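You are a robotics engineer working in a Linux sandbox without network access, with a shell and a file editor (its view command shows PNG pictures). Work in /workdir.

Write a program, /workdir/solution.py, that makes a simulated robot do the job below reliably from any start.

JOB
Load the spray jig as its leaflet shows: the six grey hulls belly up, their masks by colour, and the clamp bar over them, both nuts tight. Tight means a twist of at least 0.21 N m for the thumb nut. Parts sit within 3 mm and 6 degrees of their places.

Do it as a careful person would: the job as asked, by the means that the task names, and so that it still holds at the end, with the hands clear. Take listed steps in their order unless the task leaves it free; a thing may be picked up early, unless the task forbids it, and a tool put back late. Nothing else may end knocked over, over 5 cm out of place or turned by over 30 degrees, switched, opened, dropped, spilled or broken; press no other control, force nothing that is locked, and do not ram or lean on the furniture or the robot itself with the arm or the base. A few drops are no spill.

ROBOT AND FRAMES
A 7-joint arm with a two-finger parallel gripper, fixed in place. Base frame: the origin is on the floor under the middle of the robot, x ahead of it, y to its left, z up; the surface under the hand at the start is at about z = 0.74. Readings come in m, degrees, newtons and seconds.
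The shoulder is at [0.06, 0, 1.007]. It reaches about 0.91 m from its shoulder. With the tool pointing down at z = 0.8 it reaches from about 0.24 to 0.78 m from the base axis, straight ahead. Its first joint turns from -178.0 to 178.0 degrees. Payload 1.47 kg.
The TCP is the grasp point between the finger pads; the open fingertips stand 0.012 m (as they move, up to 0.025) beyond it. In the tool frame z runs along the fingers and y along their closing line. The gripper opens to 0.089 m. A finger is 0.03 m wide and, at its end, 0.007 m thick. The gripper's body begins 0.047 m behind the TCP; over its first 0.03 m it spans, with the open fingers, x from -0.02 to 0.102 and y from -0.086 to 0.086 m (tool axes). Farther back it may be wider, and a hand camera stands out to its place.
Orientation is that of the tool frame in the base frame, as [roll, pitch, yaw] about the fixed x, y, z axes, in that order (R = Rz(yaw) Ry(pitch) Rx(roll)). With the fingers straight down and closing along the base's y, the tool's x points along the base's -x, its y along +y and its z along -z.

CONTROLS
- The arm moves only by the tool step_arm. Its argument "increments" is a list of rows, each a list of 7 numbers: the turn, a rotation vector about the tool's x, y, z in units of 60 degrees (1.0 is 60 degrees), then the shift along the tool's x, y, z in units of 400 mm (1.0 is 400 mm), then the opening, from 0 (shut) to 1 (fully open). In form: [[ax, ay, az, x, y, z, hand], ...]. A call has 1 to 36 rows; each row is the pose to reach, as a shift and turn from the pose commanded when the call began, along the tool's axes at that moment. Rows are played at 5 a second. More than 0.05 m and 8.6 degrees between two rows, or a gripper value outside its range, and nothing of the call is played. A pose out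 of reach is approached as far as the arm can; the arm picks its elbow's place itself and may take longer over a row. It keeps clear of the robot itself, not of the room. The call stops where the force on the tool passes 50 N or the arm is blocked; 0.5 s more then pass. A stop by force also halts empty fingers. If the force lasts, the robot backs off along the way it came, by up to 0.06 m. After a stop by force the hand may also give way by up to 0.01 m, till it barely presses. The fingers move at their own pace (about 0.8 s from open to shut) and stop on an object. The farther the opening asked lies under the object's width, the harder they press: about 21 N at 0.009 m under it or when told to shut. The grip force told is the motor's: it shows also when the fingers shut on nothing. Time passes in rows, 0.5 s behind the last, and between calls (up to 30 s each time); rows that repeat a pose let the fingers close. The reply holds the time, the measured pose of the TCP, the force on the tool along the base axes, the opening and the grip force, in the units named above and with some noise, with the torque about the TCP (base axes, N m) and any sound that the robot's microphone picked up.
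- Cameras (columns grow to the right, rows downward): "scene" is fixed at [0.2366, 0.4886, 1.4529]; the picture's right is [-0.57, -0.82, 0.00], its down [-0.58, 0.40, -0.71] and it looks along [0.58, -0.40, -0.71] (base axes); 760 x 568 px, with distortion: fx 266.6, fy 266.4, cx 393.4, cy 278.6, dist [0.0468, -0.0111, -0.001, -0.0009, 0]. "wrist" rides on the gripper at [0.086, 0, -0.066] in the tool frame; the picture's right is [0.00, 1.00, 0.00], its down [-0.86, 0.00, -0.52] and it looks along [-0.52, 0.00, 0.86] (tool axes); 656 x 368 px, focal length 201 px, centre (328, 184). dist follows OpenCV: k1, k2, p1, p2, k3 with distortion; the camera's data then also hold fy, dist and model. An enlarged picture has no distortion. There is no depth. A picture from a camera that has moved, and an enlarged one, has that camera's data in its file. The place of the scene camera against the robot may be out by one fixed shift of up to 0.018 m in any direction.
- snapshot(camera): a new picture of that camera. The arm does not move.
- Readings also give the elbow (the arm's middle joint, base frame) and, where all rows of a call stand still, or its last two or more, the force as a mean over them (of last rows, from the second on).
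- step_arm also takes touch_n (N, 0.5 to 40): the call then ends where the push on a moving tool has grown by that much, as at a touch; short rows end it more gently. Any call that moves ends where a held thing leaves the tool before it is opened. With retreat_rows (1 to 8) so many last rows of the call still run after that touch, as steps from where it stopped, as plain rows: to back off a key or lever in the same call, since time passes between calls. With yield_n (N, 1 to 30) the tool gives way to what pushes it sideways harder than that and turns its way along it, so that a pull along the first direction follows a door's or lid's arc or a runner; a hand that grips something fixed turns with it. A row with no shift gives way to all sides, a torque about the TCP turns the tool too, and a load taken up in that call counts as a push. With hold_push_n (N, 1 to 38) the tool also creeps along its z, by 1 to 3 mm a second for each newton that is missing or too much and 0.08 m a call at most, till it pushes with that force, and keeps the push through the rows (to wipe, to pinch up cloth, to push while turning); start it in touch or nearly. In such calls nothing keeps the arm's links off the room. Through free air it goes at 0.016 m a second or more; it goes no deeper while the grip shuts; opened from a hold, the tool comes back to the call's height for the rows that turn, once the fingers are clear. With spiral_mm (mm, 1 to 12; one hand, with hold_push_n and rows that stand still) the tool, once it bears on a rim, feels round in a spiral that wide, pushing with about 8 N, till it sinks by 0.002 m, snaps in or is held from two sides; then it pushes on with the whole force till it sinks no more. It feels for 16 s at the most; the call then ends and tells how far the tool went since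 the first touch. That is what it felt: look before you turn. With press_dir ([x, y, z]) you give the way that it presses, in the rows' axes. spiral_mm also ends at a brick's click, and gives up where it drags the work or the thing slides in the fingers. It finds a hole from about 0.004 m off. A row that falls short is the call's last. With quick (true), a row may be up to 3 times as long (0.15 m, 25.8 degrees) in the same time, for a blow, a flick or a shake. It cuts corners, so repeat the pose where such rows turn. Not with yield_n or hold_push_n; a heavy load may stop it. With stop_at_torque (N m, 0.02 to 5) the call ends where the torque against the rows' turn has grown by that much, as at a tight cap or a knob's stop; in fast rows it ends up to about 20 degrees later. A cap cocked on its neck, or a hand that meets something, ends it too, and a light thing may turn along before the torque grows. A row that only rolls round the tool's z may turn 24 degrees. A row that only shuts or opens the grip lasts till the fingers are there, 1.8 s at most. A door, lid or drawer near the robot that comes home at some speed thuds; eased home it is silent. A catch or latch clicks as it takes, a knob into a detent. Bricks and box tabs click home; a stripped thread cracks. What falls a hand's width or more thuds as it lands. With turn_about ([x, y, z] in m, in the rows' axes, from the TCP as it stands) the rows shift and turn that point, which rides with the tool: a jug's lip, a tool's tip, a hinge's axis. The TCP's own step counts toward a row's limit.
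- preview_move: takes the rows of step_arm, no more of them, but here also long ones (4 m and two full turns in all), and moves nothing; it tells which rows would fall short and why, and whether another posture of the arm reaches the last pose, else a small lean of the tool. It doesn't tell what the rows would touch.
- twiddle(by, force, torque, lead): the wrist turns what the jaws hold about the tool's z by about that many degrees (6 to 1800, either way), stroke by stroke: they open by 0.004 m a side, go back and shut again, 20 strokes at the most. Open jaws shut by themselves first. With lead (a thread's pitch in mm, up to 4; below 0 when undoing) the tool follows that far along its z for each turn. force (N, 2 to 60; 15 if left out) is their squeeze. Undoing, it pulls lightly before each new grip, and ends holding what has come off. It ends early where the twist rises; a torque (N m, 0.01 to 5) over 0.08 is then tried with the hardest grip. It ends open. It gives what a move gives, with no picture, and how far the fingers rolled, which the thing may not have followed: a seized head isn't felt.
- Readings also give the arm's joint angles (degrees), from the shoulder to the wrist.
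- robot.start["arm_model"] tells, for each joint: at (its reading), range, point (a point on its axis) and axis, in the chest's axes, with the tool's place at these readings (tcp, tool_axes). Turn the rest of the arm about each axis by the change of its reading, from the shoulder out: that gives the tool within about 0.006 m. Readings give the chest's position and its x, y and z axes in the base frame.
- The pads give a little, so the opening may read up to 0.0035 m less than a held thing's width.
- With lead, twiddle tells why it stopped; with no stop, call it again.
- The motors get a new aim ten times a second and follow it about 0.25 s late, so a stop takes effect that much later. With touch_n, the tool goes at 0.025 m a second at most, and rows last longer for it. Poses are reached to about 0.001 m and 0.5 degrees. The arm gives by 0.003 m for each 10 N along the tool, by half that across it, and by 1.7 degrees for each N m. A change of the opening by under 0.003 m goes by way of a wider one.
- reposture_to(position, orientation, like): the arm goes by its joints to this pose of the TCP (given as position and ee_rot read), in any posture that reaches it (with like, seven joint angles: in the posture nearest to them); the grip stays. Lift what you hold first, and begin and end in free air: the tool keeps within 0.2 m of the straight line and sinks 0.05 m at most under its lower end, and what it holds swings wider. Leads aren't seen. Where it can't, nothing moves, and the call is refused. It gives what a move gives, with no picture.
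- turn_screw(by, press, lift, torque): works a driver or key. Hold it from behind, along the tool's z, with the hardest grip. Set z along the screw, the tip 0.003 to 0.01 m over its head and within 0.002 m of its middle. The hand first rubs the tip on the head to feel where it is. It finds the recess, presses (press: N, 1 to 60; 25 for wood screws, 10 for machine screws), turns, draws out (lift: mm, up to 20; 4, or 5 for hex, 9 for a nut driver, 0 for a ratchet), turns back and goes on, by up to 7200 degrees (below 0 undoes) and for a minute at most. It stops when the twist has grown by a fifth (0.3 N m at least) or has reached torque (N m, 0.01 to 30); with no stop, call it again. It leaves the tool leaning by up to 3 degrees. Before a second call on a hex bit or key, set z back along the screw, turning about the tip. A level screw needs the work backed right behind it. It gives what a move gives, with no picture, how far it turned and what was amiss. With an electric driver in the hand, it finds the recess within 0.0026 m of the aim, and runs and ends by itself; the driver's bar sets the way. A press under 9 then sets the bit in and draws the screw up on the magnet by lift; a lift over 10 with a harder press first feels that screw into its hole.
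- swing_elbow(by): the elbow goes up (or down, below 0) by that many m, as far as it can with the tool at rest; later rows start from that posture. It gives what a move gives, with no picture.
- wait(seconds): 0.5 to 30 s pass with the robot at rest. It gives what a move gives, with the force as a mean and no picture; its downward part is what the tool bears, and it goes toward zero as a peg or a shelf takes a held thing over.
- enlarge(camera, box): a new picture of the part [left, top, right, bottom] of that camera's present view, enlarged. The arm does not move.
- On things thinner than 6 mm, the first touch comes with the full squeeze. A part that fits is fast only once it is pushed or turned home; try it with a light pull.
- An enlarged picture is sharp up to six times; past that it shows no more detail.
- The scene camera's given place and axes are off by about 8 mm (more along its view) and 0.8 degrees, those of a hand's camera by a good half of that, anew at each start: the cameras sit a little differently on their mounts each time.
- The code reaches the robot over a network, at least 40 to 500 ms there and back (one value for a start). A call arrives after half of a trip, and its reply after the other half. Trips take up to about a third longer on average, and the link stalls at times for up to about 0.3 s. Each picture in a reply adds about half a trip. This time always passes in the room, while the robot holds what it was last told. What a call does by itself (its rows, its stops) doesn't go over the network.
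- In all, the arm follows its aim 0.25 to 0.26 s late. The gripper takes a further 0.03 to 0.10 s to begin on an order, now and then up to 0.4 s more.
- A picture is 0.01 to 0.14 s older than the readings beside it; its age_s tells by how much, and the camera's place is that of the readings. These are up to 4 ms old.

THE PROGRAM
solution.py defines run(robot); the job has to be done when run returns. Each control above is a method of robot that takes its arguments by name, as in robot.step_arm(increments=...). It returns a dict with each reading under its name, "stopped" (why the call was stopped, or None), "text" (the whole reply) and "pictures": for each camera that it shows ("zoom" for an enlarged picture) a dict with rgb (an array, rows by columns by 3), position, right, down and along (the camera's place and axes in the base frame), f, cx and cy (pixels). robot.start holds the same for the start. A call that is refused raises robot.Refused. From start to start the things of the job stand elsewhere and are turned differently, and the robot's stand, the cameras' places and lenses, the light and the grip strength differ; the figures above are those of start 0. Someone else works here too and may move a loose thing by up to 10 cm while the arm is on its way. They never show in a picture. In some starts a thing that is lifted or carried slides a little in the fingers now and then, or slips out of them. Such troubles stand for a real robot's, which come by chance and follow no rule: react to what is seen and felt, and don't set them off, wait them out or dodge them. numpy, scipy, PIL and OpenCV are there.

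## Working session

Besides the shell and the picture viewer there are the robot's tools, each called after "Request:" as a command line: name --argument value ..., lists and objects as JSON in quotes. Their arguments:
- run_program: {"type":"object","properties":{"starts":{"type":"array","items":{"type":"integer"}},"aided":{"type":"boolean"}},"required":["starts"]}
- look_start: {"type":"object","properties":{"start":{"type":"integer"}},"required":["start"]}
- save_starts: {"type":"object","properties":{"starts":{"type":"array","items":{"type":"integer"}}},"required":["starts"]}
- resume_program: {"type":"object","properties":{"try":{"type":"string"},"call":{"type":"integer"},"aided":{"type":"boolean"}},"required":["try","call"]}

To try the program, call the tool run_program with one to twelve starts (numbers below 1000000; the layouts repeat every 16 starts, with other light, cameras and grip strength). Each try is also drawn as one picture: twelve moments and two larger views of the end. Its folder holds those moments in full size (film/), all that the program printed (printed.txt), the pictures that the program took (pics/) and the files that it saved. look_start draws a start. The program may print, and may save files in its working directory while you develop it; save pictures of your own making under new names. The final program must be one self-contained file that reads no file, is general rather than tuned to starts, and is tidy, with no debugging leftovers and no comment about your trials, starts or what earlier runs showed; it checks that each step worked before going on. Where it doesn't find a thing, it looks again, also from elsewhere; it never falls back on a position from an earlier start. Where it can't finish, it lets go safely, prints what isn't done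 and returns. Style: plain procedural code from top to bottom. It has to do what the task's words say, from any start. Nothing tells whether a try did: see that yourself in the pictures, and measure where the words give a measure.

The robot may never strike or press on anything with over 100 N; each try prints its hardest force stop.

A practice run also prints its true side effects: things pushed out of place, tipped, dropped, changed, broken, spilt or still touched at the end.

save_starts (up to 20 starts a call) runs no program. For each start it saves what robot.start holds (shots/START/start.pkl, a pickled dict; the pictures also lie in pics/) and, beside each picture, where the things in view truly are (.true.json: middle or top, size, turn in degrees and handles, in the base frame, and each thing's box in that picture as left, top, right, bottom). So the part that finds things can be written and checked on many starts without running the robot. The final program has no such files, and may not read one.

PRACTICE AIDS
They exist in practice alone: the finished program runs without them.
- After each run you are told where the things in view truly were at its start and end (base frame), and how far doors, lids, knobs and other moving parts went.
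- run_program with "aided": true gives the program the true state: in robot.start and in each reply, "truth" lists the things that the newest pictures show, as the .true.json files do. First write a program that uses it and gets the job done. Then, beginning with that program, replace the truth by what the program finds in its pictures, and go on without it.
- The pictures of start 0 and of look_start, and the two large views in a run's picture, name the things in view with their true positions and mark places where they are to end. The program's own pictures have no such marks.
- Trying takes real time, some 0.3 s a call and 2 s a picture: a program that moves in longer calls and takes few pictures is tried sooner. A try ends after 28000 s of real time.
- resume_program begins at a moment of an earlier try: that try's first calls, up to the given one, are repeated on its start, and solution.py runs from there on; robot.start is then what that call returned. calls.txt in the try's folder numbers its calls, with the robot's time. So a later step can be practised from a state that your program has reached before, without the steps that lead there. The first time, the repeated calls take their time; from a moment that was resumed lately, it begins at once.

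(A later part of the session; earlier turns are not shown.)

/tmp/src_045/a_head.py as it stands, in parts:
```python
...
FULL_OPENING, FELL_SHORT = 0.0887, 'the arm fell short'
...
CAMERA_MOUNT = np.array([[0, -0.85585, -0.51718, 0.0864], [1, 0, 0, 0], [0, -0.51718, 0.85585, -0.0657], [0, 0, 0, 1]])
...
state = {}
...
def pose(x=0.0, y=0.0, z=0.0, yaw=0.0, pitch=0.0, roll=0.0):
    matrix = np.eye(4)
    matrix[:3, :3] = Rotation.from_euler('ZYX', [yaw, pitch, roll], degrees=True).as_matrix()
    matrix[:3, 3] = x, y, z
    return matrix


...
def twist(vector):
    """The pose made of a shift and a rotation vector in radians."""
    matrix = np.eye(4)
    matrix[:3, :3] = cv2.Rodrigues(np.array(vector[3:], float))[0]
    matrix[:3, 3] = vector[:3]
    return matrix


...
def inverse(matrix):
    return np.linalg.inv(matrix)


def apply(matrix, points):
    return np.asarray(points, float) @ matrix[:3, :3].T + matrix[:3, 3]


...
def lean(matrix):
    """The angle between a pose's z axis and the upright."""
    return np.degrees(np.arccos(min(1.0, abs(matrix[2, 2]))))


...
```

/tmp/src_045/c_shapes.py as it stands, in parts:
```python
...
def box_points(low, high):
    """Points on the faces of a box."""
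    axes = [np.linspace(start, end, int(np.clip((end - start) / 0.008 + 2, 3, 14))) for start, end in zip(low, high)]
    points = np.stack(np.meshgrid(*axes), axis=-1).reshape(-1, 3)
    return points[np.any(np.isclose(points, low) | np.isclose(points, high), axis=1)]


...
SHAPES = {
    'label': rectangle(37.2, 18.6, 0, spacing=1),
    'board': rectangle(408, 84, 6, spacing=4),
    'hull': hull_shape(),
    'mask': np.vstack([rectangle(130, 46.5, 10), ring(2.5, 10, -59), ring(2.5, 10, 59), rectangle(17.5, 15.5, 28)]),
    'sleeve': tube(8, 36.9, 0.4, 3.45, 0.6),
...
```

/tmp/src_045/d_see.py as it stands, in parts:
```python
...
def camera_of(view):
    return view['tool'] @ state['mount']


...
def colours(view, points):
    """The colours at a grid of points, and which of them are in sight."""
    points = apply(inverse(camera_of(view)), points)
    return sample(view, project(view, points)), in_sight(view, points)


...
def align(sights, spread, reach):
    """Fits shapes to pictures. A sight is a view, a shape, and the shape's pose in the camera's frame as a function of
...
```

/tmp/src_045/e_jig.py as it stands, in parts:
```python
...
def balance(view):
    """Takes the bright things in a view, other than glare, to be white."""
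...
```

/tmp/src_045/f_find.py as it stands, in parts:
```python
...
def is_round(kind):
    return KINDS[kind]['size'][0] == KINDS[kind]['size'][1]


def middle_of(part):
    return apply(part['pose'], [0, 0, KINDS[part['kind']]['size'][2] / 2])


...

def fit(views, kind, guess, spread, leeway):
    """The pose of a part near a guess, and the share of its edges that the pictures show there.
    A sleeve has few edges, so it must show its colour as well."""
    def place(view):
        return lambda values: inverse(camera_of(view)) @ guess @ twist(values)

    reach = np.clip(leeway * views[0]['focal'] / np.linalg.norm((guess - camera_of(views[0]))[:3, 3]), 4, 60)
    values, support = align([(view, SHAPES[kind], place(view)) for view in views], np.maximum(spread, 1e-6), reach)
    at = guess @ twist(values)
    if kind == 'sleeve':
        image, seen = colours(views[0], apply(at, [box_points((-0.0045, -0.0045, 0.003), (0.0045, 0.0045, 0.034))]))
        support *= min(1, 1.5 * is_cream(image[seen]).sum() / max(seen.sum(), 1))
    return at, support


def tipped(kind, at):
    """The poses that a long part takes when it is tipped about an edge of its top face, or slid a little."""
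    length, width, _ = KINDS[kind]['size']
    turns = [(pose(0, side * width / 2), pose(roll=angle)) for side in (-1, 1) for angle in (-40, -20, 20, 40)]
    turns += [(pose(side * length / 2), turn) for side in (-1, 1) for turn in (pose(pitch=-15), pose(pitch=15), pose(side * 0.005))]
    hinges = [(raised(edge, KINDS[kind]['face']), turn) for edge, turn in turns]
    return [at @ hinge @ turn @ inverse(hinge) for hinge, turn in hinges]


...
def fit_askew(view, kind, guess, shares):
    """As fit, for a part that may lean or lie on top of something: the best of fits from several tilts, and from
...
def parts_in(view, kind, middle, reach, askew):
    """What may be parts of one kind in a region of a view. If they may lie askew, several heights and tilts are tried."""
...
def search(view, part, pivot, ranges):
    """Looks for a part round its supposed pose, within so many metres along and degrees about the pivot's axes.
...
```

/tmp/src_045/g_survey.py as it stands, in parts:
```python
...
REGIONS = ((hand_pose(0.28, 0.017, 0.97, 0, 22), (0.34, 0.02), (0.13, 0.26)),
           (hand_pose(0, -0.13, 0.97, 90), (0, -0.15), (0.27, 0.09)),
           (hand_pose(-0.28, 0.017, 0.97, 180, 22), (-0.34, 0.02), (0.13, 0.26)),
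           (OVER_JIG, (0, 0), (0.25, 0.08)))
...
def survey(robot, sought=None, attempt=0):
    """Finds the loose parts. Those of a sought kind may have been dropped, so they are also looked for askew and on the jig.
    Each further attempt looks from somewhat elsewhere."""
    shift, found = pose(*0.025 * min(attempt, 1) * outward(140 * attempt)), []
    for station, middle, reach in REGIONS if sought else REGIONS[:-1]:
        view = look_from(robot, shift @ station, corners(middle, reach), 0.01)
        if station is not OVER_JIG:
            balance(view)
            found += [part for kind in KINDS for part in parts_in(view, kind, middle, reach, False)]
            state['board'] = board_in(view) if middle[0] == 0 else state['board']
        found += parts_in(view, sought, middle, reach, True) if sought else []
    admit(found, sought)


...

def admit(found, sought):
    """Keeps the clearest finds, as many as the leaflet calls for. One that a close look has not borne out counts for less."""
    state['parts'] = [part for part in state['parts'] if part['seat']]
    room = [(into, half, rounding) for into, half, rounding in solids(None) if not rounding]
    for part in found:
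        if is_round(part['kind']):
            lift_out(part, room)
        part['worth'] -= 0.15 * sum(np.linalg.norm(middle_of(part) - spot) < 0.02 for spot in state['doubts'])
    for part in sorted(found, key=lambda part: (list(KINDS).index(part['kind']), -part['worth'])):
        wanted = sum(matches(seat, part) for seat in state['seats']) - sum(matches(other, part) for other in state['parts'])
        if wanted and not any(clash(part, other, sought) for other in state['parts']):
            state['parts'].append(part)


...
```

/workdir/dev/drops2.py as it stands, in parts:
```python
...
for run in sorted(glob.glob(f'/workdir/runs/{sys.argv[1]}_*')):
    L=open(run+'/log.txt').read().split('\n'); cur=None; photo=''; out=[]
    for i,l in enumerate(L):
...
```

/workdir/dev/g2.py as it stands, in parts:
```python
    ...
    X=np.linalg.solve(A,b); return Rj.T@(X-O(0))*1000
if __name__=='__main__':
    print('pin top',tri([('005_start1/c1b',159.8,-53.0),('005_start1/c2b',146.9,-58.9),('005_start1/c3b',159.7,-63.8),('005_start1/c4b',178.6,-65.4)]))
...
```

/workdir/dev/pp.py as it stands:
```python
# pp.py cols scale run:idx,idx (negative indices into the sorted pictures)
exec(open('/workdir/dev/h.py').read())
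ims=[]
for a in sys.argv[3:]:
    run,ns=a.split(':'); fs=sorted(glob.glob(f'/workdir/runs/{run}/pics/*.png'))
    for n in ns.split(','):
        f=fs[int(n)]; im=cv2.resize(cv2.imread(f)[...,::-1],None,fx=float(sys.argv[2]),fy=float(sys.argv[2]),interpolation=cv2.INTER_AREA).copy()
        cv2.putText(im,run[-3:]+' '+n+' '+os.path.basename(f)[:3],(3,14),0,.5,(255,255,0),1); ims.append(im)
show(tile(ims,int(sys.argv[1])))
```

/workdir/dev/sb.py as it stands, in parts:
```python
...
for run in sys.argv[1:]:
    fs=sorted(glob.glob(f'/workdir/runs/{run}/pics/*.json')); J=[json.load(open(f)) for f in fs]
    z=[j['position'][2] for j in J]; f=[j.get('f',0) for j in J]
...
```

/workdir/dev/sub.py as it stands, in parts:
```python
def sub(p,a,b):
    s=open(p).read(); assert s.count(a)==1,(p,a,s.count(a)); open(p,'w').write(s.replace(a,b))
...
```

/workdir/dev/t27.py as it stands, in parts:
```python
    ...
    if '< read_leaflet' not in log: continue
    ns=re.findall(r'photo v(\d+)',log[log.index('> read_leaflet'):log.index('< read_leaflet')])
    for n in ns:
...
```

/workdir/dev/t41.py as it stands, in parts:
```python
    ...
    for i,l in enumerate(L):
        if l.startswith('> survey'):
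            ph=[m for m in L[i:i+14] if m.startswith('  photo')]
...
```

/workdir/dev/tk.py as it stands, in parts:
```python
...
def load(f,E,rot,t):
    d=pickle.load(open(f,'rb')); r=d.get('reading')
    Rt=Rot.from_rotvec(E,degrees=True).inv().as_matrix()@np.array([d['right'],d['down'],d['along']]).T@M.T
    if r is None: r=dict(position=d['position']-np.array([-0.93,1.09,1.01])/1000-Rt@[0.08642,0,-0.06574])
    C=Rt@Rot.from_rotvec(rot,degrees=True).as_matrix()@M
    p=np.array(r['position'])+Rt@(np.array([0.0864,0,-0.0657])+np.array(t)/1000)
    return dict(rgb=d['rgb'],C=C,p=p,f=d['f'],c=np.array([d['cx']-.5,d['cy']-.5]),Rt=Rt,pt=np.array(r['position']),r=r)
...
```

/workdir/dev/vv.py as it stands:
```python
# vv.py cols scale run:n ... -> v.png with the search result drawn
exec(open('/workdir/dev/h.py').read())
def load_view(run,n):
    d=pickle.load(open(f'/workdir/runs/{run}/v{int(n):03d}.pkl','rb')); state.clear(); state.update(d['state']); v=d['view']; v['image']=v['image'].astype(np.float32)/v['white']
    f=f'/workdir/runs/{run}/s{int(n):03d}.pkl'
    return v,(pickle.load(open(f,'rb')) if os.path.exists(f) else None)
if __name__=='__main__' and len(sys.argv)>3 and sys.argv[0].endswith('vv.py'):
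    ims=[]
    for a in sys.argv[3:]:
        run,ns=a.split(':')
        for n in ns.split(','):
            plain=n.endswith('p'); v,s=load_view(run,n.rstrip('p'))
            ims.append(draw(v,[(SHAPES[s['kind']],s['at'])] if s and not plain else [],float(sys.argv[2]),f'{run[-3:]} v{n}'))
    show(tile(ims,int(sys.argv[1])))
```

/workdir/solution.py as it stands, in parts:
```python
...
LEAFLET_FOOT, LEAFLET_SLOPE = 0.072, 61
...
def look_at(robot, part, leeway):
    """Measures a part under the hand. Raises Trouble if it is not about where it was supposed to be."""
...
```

```bash
cd /workdir; cat > dev/cl.py <<'E'
exec(open('/workdir/dev/vv.py').read())
import json
def clean_view(run,idx,opening=0.03):
    f=sorted(glob.glob(f'/workdir/runs/{run}/pics/*.png'))[idx]; p=json.load(open(f[:-3]+'json'))
    told=np.eye(4); told[:3]=np.c_[p['right'],p['down'],p['along'],p['position']]
    u,_,vt=np.linalg.svd(told[:3,:3]); told[:3,:3]=u@vt
    return {'image':cv2.imread(f)[...,::-1].astype(np.float32)/state['white'],'opening':opening,'tool':state['from_base']@told@inverse(CAMERA_MOUNT),'focal':p['f'],'centre':np.array([p['cx'],p['cy']])-.5}
def clean_reset(x,y,yaw):
    state.clear(); state.update(from_base=inverse(pose(x,y,0,yaw)),jig=np.eye(4),mount=CAMERA_MOUNT,white=np.float32([180,180,180]),board=None,parts=[],doubts=[],setbacks=[],held=None)
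def raw_fit(view,guess,spread=(.001,.001,.001,.08,.08,1e-6),leeway=.0015):
    place=lambda values: inverse(camera_of(view))@guess@twist(values)
    reach=np.clip(leeway*view['focal']/np.linalg.norm((guess-camera_of(view))[:3,3]),4,60)
    values,support=align([(view,SHAPES['sleeve'],place)],np.array(spread),reach); at=guess@twist(values)
    image,seen=colours(view,apply(at,[box_points((-0.0045,-0.0045,0.003),(0.0045,0.0045,0.034))]))
    return at,support,is_cream(image[seen]).sum()/max(seen.sum(),1),image[seen]
E
cat > dev/t50.py <<'E'
exec(open('/workdir/dev/cl.py').read())
clean_reset(.473,.01,-90); run='046_start433'
for i in (75,76,77):
    v=clean_view(run,i,FULL_OPENING); balance(v); print(state['white'])
    if i==76:
        f=parts_in(v,'sleeve',*REGIONS[1][1:],False); print([(p['pose'][:3,3]*1000,round(p['support'],2),round(p['worth'],2)) for p in f])
        print([(p['pose'][:3,3]*1000,round(lean(p['pose'])),round(p['support'],2),round(p['worth'],2)) for p in parts_in(v,'sleeve',*REGIONS[1][1:],True)])
v=clean_view(run,78,FULL_OPENING); print([(p['pose'][:3,3]*1000,round(lean(p['pose'])),round(p['support'],2),round(p['worth'],2)) for p in parts_in(v,'sleeve',*REGIONS[3][1:],True)])
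_ic=is_cream
for i in (72,89,79):
    v=clean_view(run,i)
    is_cream=lambda c:np.ones(c.shape[:-1],bool)
    part=max(f,key=lambda p:p['pose'][0,3]*(1 if i!=79 else -1))
    at,s=search(v,part,pose(*middle_of(part)),(.012,.012,.006,0,0,0))
    is_cream=_ic
    at,s,c,im=raw_fit(v,at); print(i,at[:3,3]*1000,'edges %.2f cream %.2f'%(s,c)); print(np.round(im[::4],2).tolist())
E
python dev/t50.py
```

```text
[236. 224. 210.]
[185. 172. 162.]
[(array([  39.76, -205.95,  741.65]), np.float64(0.71), np.float64(0.38)), (array([ 161.53, -134.38,  741.94]), np.float64(0.44), np.float64(0.11))]
[(array([  39.86, -205.93,  742.86]), 1, np.float64(0.72), np.float64(0.29)), (array([  38.65, -201.08,  751.58]), 3, np.float64(0.72), np.float64(0.29)), (array([  36.62, -193.27,  765.97]), 4, np.float64(0.63), np.float64(0.2)), (array([ 157.66, -132.33,  749.08]), 1, np.float64(0.49), np.float64(0.06)), (array([ 162.26, -134.89,  741.24]), 1, np.float64(0.42), np.float64(-0.01)), (array([ 152.98, -129.75,  757.4 ]), 2, np.float64(0.42), np.float64(-0.01))]
[185. 175. 164.]
[(array([172.14,  94.43, 799.33]), 61, np.float64(0.53), np.float64(0.1))]
72 [ 159.11 -134.59  744.96] edges 0.64 cream 0.31
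[[0.5, 0.5, 0.5199999809265137], [0.8399999737739563, 0.8100000023841858, 0.7300000190734863], [0.23000000417232513, 0.20999999344348907, 0.18000000715255737], [0.6700000166893005, 0.6499999761581421, 0.6200000047683716], [0.5099999904632568, 0.5, 0.5199999809265137], [0.5, 0.5099999904632568, 0.5600000023841858], [0.6700000166893005, 0.6499999761581421, 0.6399999856948853], [0.41999998688697815, 0.41999998688697815, 0.46000000834465027], [0.38999998569488525, 0.4000000059604645, 0.4399999976158142], [0.8100000023841858, 0.7900000214576721, 0.699999988079071], [0.6700000166893005, 0.6499999761581421, 0.6399999856948853]]
89 [ 159.18 -134.41  745.41] edges 0.63 cream 0.29
[[0.5099999904632568, 0.5, 0.5299999713897705], [0.800000011920929, 0.7699999809265137, 0.6899999976158142], [0.23000000417232513, 0.20999999344348907, 0.17000000178813934], [0.6600000262260437, 0.6499999761581421, 0.6299999952316284], [0.5099999904632568, 0.5099999904632568, 0.5299999713897705], [0.49000000953674316, 0.49000000953674316, 0.5400000214576721], [0.6299999952316284, 0.6100000143051147, 0.6000000238418579], [0.4300000071525574, 0.4300000071525574, 0.4699999988079071], [0.4000000059604645, 0.4000000059604645, 0.44999998807907104], [0.8100000023841858, 0.7699999809265137, 0.6899999976158142], [0.6399999856948853, 0.6299999952316284, 0.6200000047683716]]
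79 [  39.49 -206.79  740.22] edges 0.63 cream 0.98
[[0.6600000262260437, 0.6200000047683716, 0.5699999928474426], [0.8100000023841858, 0.7799999713897705, 0.699999988079071], [0.8199999928474426, 0.7799999713897705, 0.7099999785423279], [0.8199999928474426, 0.7900000214576721, 0.7200000286102295], [0.6600000262260437, 0.6399999856948853, 0.5799999833106995], [0.6899999976158142, 0.6600000262260437, 0.6000000238418579], [0.8199999928474426, 0.7900000214576721, 0.7200000286102295], [0.6200000047683716, 0.6000000238418579, 0.5400000214576721], [0.6200000047683716, 0.5899999737739563, 0.550000011920929], [0.8600000143051147, 0.8199999928474426, 0.7400000095367432], [0.8199999928474426, 0.7900000214576721, 0.7300000190734863]]
```

```bash
cd /workdir; cat > dev/t51.py <<'E'
exec(open('/workdir/dev/cl.py').read())
from multiprocessing import Pool
def job(f):
    try:
        s=pickle.load(open(f,'rb'))
        if s.get('kind')!='sleeve': return None
        run=f.split('/')[1]; n=int(f[-7:-4]); v,s=load_view(run,n)
        global is_cream
        keep=is_cream; is_cream=lambda c:np.ones(c.shape[:-1],bool)
        try:
            part={'kind':'sleeve','pose':s['prior']}
            at,sup=search(v,part,s['pivot'],s['ranges'])
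            for guess in [at,part['pose']] if sup<.53 and state['held'] is None else []:
                a,b=fit_askew(v,'sleeve',guess,(0,-.07,.07))
                if b>max(sup+.03,.38): at,sup=a,b
        finally: is_cream=keep
        at,sup,c,im=raw_fit(v,at,leeway=.001)
        return run,n,sup,c,state['held'] is not None,at,im
    except Exception as e: return None
with Pool(os.cpu_count()) as p: out=[o for o in p.map(job,sorted(glob.glob('runs/0[2-4]*/s*.pkl')),chunksize=20) if o]
pickle.dump(out,open('/tmp/sleeves.pkl','wb')); print(len(out))
for o in sorted(out,key=lambda o:o[3]):
    if o[3]<.67 or o[2]<.4: print(o[0],o[1],'edges %.2f cream %.2f'%o[2:4],'held'*o[4],np.round(np.median(o[6],axis=0),2) if len(o[6]) else '')
print(np.percentile([o[2] for o in out if o[3]>.67],[1,5,25,50,75]))
E
nproc; timeout 570 python dev/t51.py
```

```text
2
258
040_start310 54 edges 0.59 cream 0.00  [0.92 0.41 0.4 ]
040_start310 33 edges 0.29 cream 0.05  [0.75 0.33 0.31]
040_start310 61 edges 0.28 cream 0.36  [1.   1.02 1.02]
040_start306 31 edges 0.61 cream 0.43 held [0.25 0.24 0.22]
027_start133 62 edges 0.63 cream 0.48  [0.58 0.56 0.55]
040_start304 36 edges 0.15 cream 0.48  [0.92 0.9  0.85]
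038_start304 57 edges 0.44 cream 0.50  [0.68 0.76 0.65]
027_start129 65 edges 0.72 cream 0.60  [0.64 0.6  0.59]
038_start304 64 edges 0.39 cream 0.62  [0.63 0.7  0.57]
038_start310 19 edges 0.53 cream 0.62  [0.52 0.51 0.48]
040_start304 43 edges 0.26 cream 0.62  [0.76 0.72 0.64]
038_start304 19 edges 0.58 cream 0.67  [0.73 0.71 0.65]
040_start301 22 edges 0.19 cream 0.83  [0.93 0.9  0.82]
040_start310 47 edges 0.28 cream 0.83  [0.67 0.65 0.59]
040_start305 26 edges 0.26 cream 0.88  [0.98 0.95 0.87]
040_start310 68 edges 0.20 cream 0.88  [0.79 0.77 0.71]
038_start304 50 edges 0.29 cream 0.93  [0.96 0.93 0.88]
[0.27 0.46 0.56 0.63 0.69]
```

```bash
cd /workdir; cat > dev/t52.py <<'E'
# sleeve ranking in surveys under the two colour factors
exec(open('/workdir/dev/cl.py').read())
import re
from multiprocessing import Pool
_src=open('/workdir/src/f_find.py').read()
def setf(k):
    s=_src[_src.index('def fit(views'):_src.index('def tipped')]
    exec(re.sub(r'min\(1, [0-9.]+ \* is_cream','min(1, %s * is_cream'%k,s),globals())
def text(parts): return ' '.join('%s l%.0f w%.2f;'%(np.round(middle_of(p)*1000).astype(int),lean(p['pose']),p['worth']) for p in parts)
def first(run):
    out=[]
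    for k in (1.5,3):
        setf(k); clean_reset(*JIG[int(run[-3:])%16]); found=[]
        for i,reg in zip(FIRST,REGIONS):
            v=clean_view(run,i,FULL_OPENING); balance(v); found+=parts_in(v,'sleeve',*reg[1:],False)
        out.append(text(sorted(found,key=lambda p:-p['worth'])[:4]))
    return run+'\n   '+'\n   '.join(out)
JIG={12:(.363,.377,-45),13:(.423,-.04,-90),14:(.469,.271,-45),15:(.473,-.09,-90),0:(.423,.01,-90),1:(.473,.01,-90),2:(.398,.342,-45),3:(.433,.306,-45),4:(.433,.377,-45),5:(.363,.377,-45),6:(.473,-.04,-90),7:(.469,.342,-45),8:(.423,-.14,-90),9:(.363,.377,-45),10:(.363,.377,-45),11:(.423,-.09,-90)}
FIRST=None
def job(run):
    global FIRST
    fs=sorted(glob.glob(f'/workdir/runs/{run}/pics/*.json'))[:20]
    f=[json.load(open(x)) for x in fs]
    i=next(i for i in range(4,17) if all(250<f[i+k]['f']<380 for k in range(3)))
    FIRST=(i,i+1,i+2)
    return first(run)
if __name__=='__main__':
    runs=[os.path.basename(d) for d in sorted(glob.glob('runs/04[56]_start*')+glob.glob('runs/039_start*'))]
    with Pool(2) as p:
        for r in p.imap(job,runs): print(r,flush=True)
E
timeout 570 python dev/t52.py > /tmp/t52.txt 2>&1; python - <<'E'
import re
L=open('/tmp/t52.txt').read().split('\n')
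for i in range(0,len(L)-2,3):
    a,b=[[ (re.findall(r'\[.*?\]',x)[0],x.split('w')[-1]) for x in l.split(';') if '[' in x] for l in L[i+1:i+3]]
    print(L[i][-3:],[w for _,w in a],[w for _,w in b], *[p for p,_ in b[2:]])
E
```

```text
400 ['0.36'] ['0.36']
401 [] []
402 ['0.42', '0.28'] ['0.42', '0.28']
403 [] []
404 [] []
405 [] []
406 ['0.36'] ['0.36', '0.10']
407 ['0.39', '0.39'] ['0.39', '0.39']
408 ['0.46', '0.28'] ['0.46', '0.28']
409 ['0.46', '0.05', '-0.04'] ['0.46', '0.05', '0.01'] [ 186 -179  750]
410 ['0.45', '0.39'] ['0.45', '0.39']
411 [] []
412 [] []
413 ['0.36'] ['0.36']
414 ['0.42'] ['0.42']
415 ['0.37'] ['0.37']
416 ['0.46'] ['0.46']
417 [] []
418 ['0.55', '0.46'] ['0.55', '0.46']
419 [] []
420 [] []
421 [] []
422 ['0.36'] ['0.36', '0.04']
423 ['0.43', '0.41'] ['0.43', '0.41']
424 ['0.39', '0.23'] ['0.39', '0.23']
425 ['0.35'] ['0.35']
426 ['0.41', '0.37'] ['0.41', '0.37']
427 [] []
428 [] []
429 ['0.34'] ['0.34']
430 ['0.51'] ['0.51']
431 ['0.36'] ['0.36']
432 ['0.39'] ['0.39']
433 [] []
434 ['0.50', '0.39'] ['0.50', '0.39']
435 [] []
```

```bash
cd /workdir; python - <<'E'
import json,glob
for r in ('046_start433','045_start412','046_start434'):
    print([round(json.load(open(x))['f']) for x in sorted(glob.glob(f'runs/{r}/pics/*.json'))[:18]], [x[-14:] for x in sorted(glob.glob(f'runs/{r}/pics/*.json'))[:3]],[x[-14:] for x in sorted(glob.glob(f'runs/{r}/pics/*.png'))[:3]])
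E
```

```text
[343, 201, 201, 1195, 1200, 852, 644, 861, 660, 310, 331, 280, 331, 489, 423, 561, 487, 1212] ['000_scene.json', '000_wrist.json', '/004_zoom.json'] ['/000_scene.png', '/000_wrist.png', 's/004_zoom.png']
[258, 201, 201, 201, 1212, 1195, 852, 660, 863, 667, 302, 321, 274, 320, 475, 405, 539, 463] ['000_scene.json', '000_wrist.json', '/003_zoom.json'] ['/000_scene.png', '/000_wrist.png', 's/003_zoom.png']
[295, 201, 201, 201, 1212, 1212, 852, 656, 858, 667, 316, 325, 276, 325, 484, 419, 555, 486] ['000_scene.json', '000_wrist.json', '/003_zoom.json'] ['/000_scene.png', '/000_wrist.png', 's/003_zoom.png']
```

```bash
cd /workdir; sed -i 's/FIRST=(i,i+1,i+2)/FIRST=(i+1,i+2,i+3)/' dev/t52.py; cat > /tmp/show52.py <<'E'
import re
L=open('/tmp/t52.txt').read().split('\n')
for i in range(0,len(L)-2,3):
    a,b=[[ (re.findall(r'\[.*?\]',x)[0],x.split('w')[-1]) for x in l.split(';') if '[' in x] for l in L[i+1:i+3]]
    print(L[i][-3:],*[w for _,w in a],'|',*[w for _,w in b], *[p for p,_ in b[2:]])
E
timeout 570 python dev/t52.py > /tmp/t52.txt 2>&1; python /tmp/show52.py
```

```text
400 0.36 0.31 0.28 | 0.36 0.31 0.28 [-262  -68  754]
401 0.45 0.43 0.17 | 0.45 0.43 0.17 0.02 [ 165 -131  760] [  24 -142  768]
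402 0.42 0.32 0.29 0.28 | 0.42 0.32 0.29 0.28 [ 241 -168  757] [ 243 -176  757]
403 0.40 0.35 | 0.40 0.35
404 0.48 0.41 | 0.48 0.41 0.06 0.00 [ -17 -152  765] [  28 -151  767]
405 0.40 0.36 | 0.40 0.36
406 0.46 0.36 0.33 | 0.46 0.36 0.33 [-257 -147  757]
407 0.52 0.48 0.39 0.39 | 0.52 0.48 0.39 0.39 [-254 -111  757] [ 238 -144  755]
408 0.46 0.46 0.37 0.28 | 0.46 0.46 0.37 0.28 [-246 -152  756] [-238 -159  757]
409 0.46 0.45 0.43 | 0.46 0.45 0.43 [ 206 -164  761]
410 0.52 0.51 0.45 0.39 | 0.52 0.51 0.45 0.39 [-283 -135  757] [ 233 -171  756]
411 0.42 0.27 | 0.42 0.27 0.12 [-281    7  759]
412 0.51 | 0.51 0.19
413 0.36 0.35 0.05 | 0.36 0.35 0.05 0.00 [-196 -158  756] [-228  141  761]
414 0.42 0.37 | 0.42 0.37
415 0.55 0.41 0.37 | 0.55 0.41 0.37 0.08 [-278 -163  759] [-216   77  759]
416 0.47 0.45 0.43 | 0.47 0.45 0.43 0.03 [433 -74 762] [-276  -60  762]
417 0.54 0.43 | 0.54 0.43 0.03 [  27 -144  767]
418 0.55 0.54 0.46 0.45 | 0.55 0.54 0.46 0.45 [ 241 -179  760] [ 243 -169  758]
419 0.38 0.30 | 0.38 0.30
420 0.46 0.28 | 0.46 0.28
421 0.40 0.34 | 0.40 0.34
422 0.43 0.36 0.36 | 0.43 0.36 0.36 0.11 [-269 -151  762] [ -26 -154  764]
423 0.49 0.47 0.43 0.41 | 0.49 0.47 0.43 0.41 [ 241 -140  755] [-251 -112  756]
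424 0.39 0.38 0.25 0.23 | 0.39 0.38 0.25 0.23 [-251 -151  752] [-236 -156  754]
425 0.38 0.35 0.33 | 0.38 0.35 0.33 [ 210 -159  757]
426 0.50 0.47 0.41 0.37 | 0.50 0.47 0.41 0.37 [-287 -130  758] [ 237 -171  757]
427 0.47 0.29 | 0.47 0.29 0.15 [-277    4  757]
428 0.48 0.47 | 0.48 0.47 0.05 [-217   64  760]
429 0.35 0.34 | 0.35 0.34
430 0.55 0.55 | 0.55 0.55 0.08 [ -28 -152  767]
431 0.49 0.38 0.36 | 0.49 0.38 0.36 [-277 -167  759]
432 0.39 0.33 0.24 | 0.39 0.33 0.24 [423 -68 757]
433 0.37 0.32 0.14 | 0.37 0.34 0.14 [ 167 -138  759]
434 0.50 0.46 0.39 0.36 | 0.50 0.46 0.39 0.36 [ 239 -176  757] [ 242 -171  757]
435 0.43 0.43 | 0.43 0.43 0.07 0.04 [  22 -151  767] [ -22 -151  767]
```

```bash
cd /workdir; cat > dev/t53.py <<'E'
exec(open('/workdir/dev/cl.py').read())
import re
from multiprocessing import Pool
_src=open('/workdir/src/f_find.py').read()
def setf(k):
    s=_src[_src.index('def fit(views'):_src.index('def tipped')]
    exec(re.sub(r'min\(1, [0-9.]+ \* is_cream','min(1, %s * is_cream'%k,s),globals())
jobs=[]
for d in sorted(glob.glob('runs/038_start*')+glob.glob('runs/040_start*')):
    t=open(d+'/log.txt').read()
    for m in re.finditer('FORCED DROP sleeve',t):
        r=t[m.end():]; s=r[r.index('> survey'):]
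        ns=[int(n) for n in re.findall(r'photo v(\d+)',s)[:4]]
        jobs.append((os.path.basename(d),ns))
def job(a):
    run,ns=a; out=[]
    for k in (1.5,2.5):
        setf(k); found=[]
        for n,reg in zip(ns,REGIONS):
            v,_=load_view(run,n)
            if reg is not REGIONS[-1]: state['white']=v['white']; balance(v); found+=parts_in(v,'sleeve',*reg[1:],False)
            found+=parts_in(v,'sleeve',*reg[1:],True)
        seated=[p for p in state['parts'] if p['seat']]; need=2-sum(p['kind']=='sleeve' for p in seated)
        state['seats']=state['seats']+[s for s in state['seats'] if s['kind']=='sleeve']
        admit(found,'sleeve')
        L=[p for p in state['parts'] if p['kind']=='sleeve' and not p['seat']]
        out.append(' '.join('%d,%d:%.2f'%(*middle_of(p)[:2]*1000,p['worth'])+(' |' if i==need-1 else '') for i,p in enumerate(L[:need+1])))
    return '%s %d  %s   ==>   %s'%(run[:3]+run[-4:],ns[0],*out)
if __name__=='__main__':
    print(len(jobs))
    with Pool(2) as p:
        for r in p.imap(job,jobs): print(r,flush=True)
E
OMP_NUM_THREADS=1 timeout 575 python dev/t53.py
```

```text
27
038t300 16  -112,-202:0.38 211,0:0.30 | -88,81:0.06   ==>   -112,-202:0.38 211,0:0.30 | 20,-145:0.15
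038t300 24  -115,-115:0.29 | 1,80:0.04   ==>   -115,-115:0.29 | 19,-146:0.15
038t301 18  211,0:0.34 | -86,75:0.07   ==>   211,0:0.34 | 17,-145:0.13
038t304 15  208,-16:0.54 -264,-67:0.47 | -90,81:0.14   ==>   208,-16:0.54 -264,-67:0.47 | -90,81:0.14
038t304 25  -300,-120:0.40 | -91,82:0.19   ==>   -300,-120:0.40 | -91,82:0.19
038t304 32  -277,-145:0.31 | -86,80:0.14   ==>   -277,-145:0.31 | -89,80:0.13
038t304 39  -88,78:0.16 | -120,76:0.15   ==>   -88,78:0.16 | 111,78:0.11
038t308 16  -78,-168:0.28 -277,43:0.22 | -127,83:0.12   ==>   -78,-168:0.28 -277,43:0.22 | -89,81:0.12
038t310 15  31,-206:0.35 -212,-15:0.23 | 15,77:0.01   ==>   31,-206:0.35 -212,-15:0.23 | 19,-150:0.14
040t300 19  -212,0:0.38 | -90,80:0.03   ==>   -212,0:0.38 | -20,-145:0.12
040t301 18  223,-111:0.38 | -96,82:0.13   ==>   223,-111:0.38 | -96,82:0.15
040t302 16  101,-203:0.46 -224,-155:0.20 | -91,81:0.12   ==>   101,-203:0.46 -224,-155:0.20 | -91,81:0.14
040t303 18  -210,0:0.40 | -91,81:0.10   ==>   -210,0:0.40 | -90,80:0.15
040t304 18  -254,-98:0.31 | -102,79:0.13   ==>   -254,-98:0.31 | -112,81:0.20
040t304 25  -210,-89:0.57 | -82,77:0.18   ==>   -210,-89:0.57 | -105,78:0.18
040t304 32  -221,-75:0.34 | -194,-78:0.21   ==>   -221,-75:0.34 | -194,-78:0.21
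040t305 15  34,-205:0.41 183,-136:0.31 | -85,79:0.08   ==>   34,-205:0.41 183,-136:0.31 | -112,82:0.12
040t305 22  34,-205:0.43 221,-109:0.29 | -91,81:0.08   ==>   34,-205:0.43 221,-109:0.29 | -91,81:0.08
040t306 19  233,-136:0.28 | -85,80:0.17   ==>   233,-136:0.28 | -85,80:0.17
040t308 16  -213,-51:0.38 -78,-168:0.29 | -126,84:0.14   ==>   -213,-51:0.38 -78,-168:0.29 | -112,82:0.16
040t308 26  190,-138:0.37 | -91,81:0.12   ==>   190,-138:0.37 | -105,78:0.14
040t310 15  31,-206:0.35 -210,-30:0.16 | -90,81:0.08   ==>   31,-206:0.35 -210,-30:0.16 | 19,-150:0.12
040t310 22  31,-206:0.34 -212,-77:0.27 | 19,79:0.05   ==>   31,-206:0.34 -212,-77:0.27 | 18,-145:0.13
040t310 29  31,-205:0.34 -192,-78:0.29 | 19,78:0.04   ==>   31,-205:0.34 -192,-78:0.29 | -106,79:0.06
040t315 18  220,-141:0.21 | -90,81:0.08   ==>   220,-141:0.21 | -111,81:0.12
040t315 25  180,-129:0.31 | -89,81:0.09   ==>   180,-129:0.31 | 20,79:0.09
040t315 32  164,-148:0.30 | -90,80:0.11   ==>   164,-148:0.30 | 43,-144:0.16
```

```bash
cd /workdir; cat > /tmp/ed.py <<'E'
exec(open('/workdir/dev/sub.py').read())
S='/workdir/src/'
sub(S+'f_find.py', 'min(1, 1.5 * is_cream', 'min(1, 2.5 * is_cream')
sub(S+'f_find.py', 'A sleeve has few edges, so it must show its colour as well."""', 'A sleeve has few edges, so it must show its colour as well, at least where nothing beside it tints it."""')
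sub(S+'g_survey.py', '''def admit(found, sought):''', '''def on_leaflet(part):
    """Whether a small find is only something drawn on the leaflet."""
    x, y, _ = middle_of(part)
    return is_round(part['kind']) and abs(x) < 0.215 and y > LEAFLET_FOOT


def admit(found, sought):''')
sub(S+'g_survey.py', '''    admit(found, sought)
''', '''    admit([part for part in found if not on_leaflet(part)], sought)
''')
E
python /tmp/ed.py; dev/build.sh; cat > dev/t54.py <<'E'
exec(open('/workdir/dev/cl.py').read())
clean_reset(.473,.01,-90); run='046_start433'
for i in (75,76,77):
    v=clean_view(run,i,FULL_OPENING); balance(v)
    if i==76: f=parts_in(v,'sleeve',*REGIONS[1][1:],False)
print([(np.round(p['pose'][:3,3]*1000),round(p['worth'],2)) for p in f])
print([(on_leaflet(p)) for p in parts_in(clean_view(run,78,FULL_OPENING),'sleeve',*REGIONS[3][1:],True)])
for i in (72,89):
    v=clean_view(run,i); photograph=lambda *a:v
    part=dict(max(f,key=lambda p:p['pose'][0,3])); look_at(None,part,0.012); print(part['pose'][:3,3]*1000,lean(part['pose']),fit([v],'sleeve',part['pose'],[.001]*3+[.01]*3,.001)[1])
E
python dev/t54.py; python dev/pp.py 4 0.5 046_start424:12,13,17,18,23,24,25,26; diff /tmp/solution_046.py solution.py
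```

```text
1555 solution.py
[(array([  40., -206.,  742.]), np.float64(0.38)), (array([ 162., -134.,  742.]), np.float64(0.32))]
[np.False_, np.True_]
[ 159.11 -134.67  744.83] 0.07081362102078563 0.4977333027484095
[ 159.19 -134.52  745.24] 0.1029632271106171 0.45424117015433374
716c716
<     A sleeve has few edges, so it must show its colour as well."""
---
>     A sleeve has few edges, so it must show its colour as well, at least where nothing beside it tints it."""
725c725
<         support *= min(1, 1.5 * is_cream(image[seen]).sum() / max(seen.sum(), 1))
---
>         support *= min(1, 2.5 * is_cream(image[seen]).sum() / max(seen.sum(), 1))
936c936
<     admit(found, sought)
---
>     admit([part for part in found if not on_leaflet(part)], sought)
959a960,965
> 
> 
> def on_leaflet(part):
>     """Whether a small find is only something drawn on the leaflet."""
>     x, y, _ = middle_of(part)
>     return is_round(part['kind']) and abs(x) < 0.215 and y > LEAFLET_FOOT
```

View /workdir/v.png

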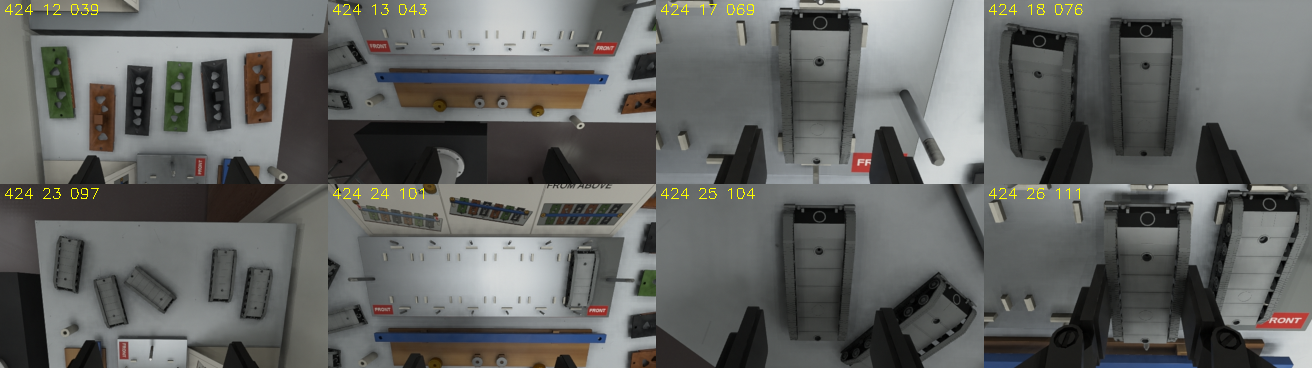

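```bash
cd /workdir; ls; wc -l solution.py; python -c "import ast;ast.parse(open('solution.py').read());print('ok')"; diff solution.py /tmp/solution_046.py; ls runs | tail -5
```

```text
__pycache__
allstarts.txt
dev
m_scene.png
m_wrist.png
pics
runs
shots
solution.py
src
src_v1
start0
v.png
v1.png
v2.png
1555 solution.py
ok
716c716
<     A sleeve has few edges, so it must show its colour as well, at least where nothing beside it tints it."""
---
>     A sleeve has few edges, so it must show its colour as well."""
725c725
<         support *= min(1, 2.5 * is_cream(image[seen]).sum() / max(seen.sum(), 1))
---
>         support *= min(1, 1.5 * is_cream(image[seen]).sum() / max(seen.sum(), 1))
936c936
<     admit([part for part in found if not on_leaflet(part)], sought)
---
>     admit(found, sought)
960,965d959
< 
< 
< def on_leaflet(part):
<     """Whether a small find is only something drawn on the leaflet."""
<     x, y, _ = middle_of(part)
<     return is_round(part['kind']) and abs(x) < 0.215 and y > LEAFLET_FOOT
046_start431
046_start432
046_start433
046_start434
046_start435
```

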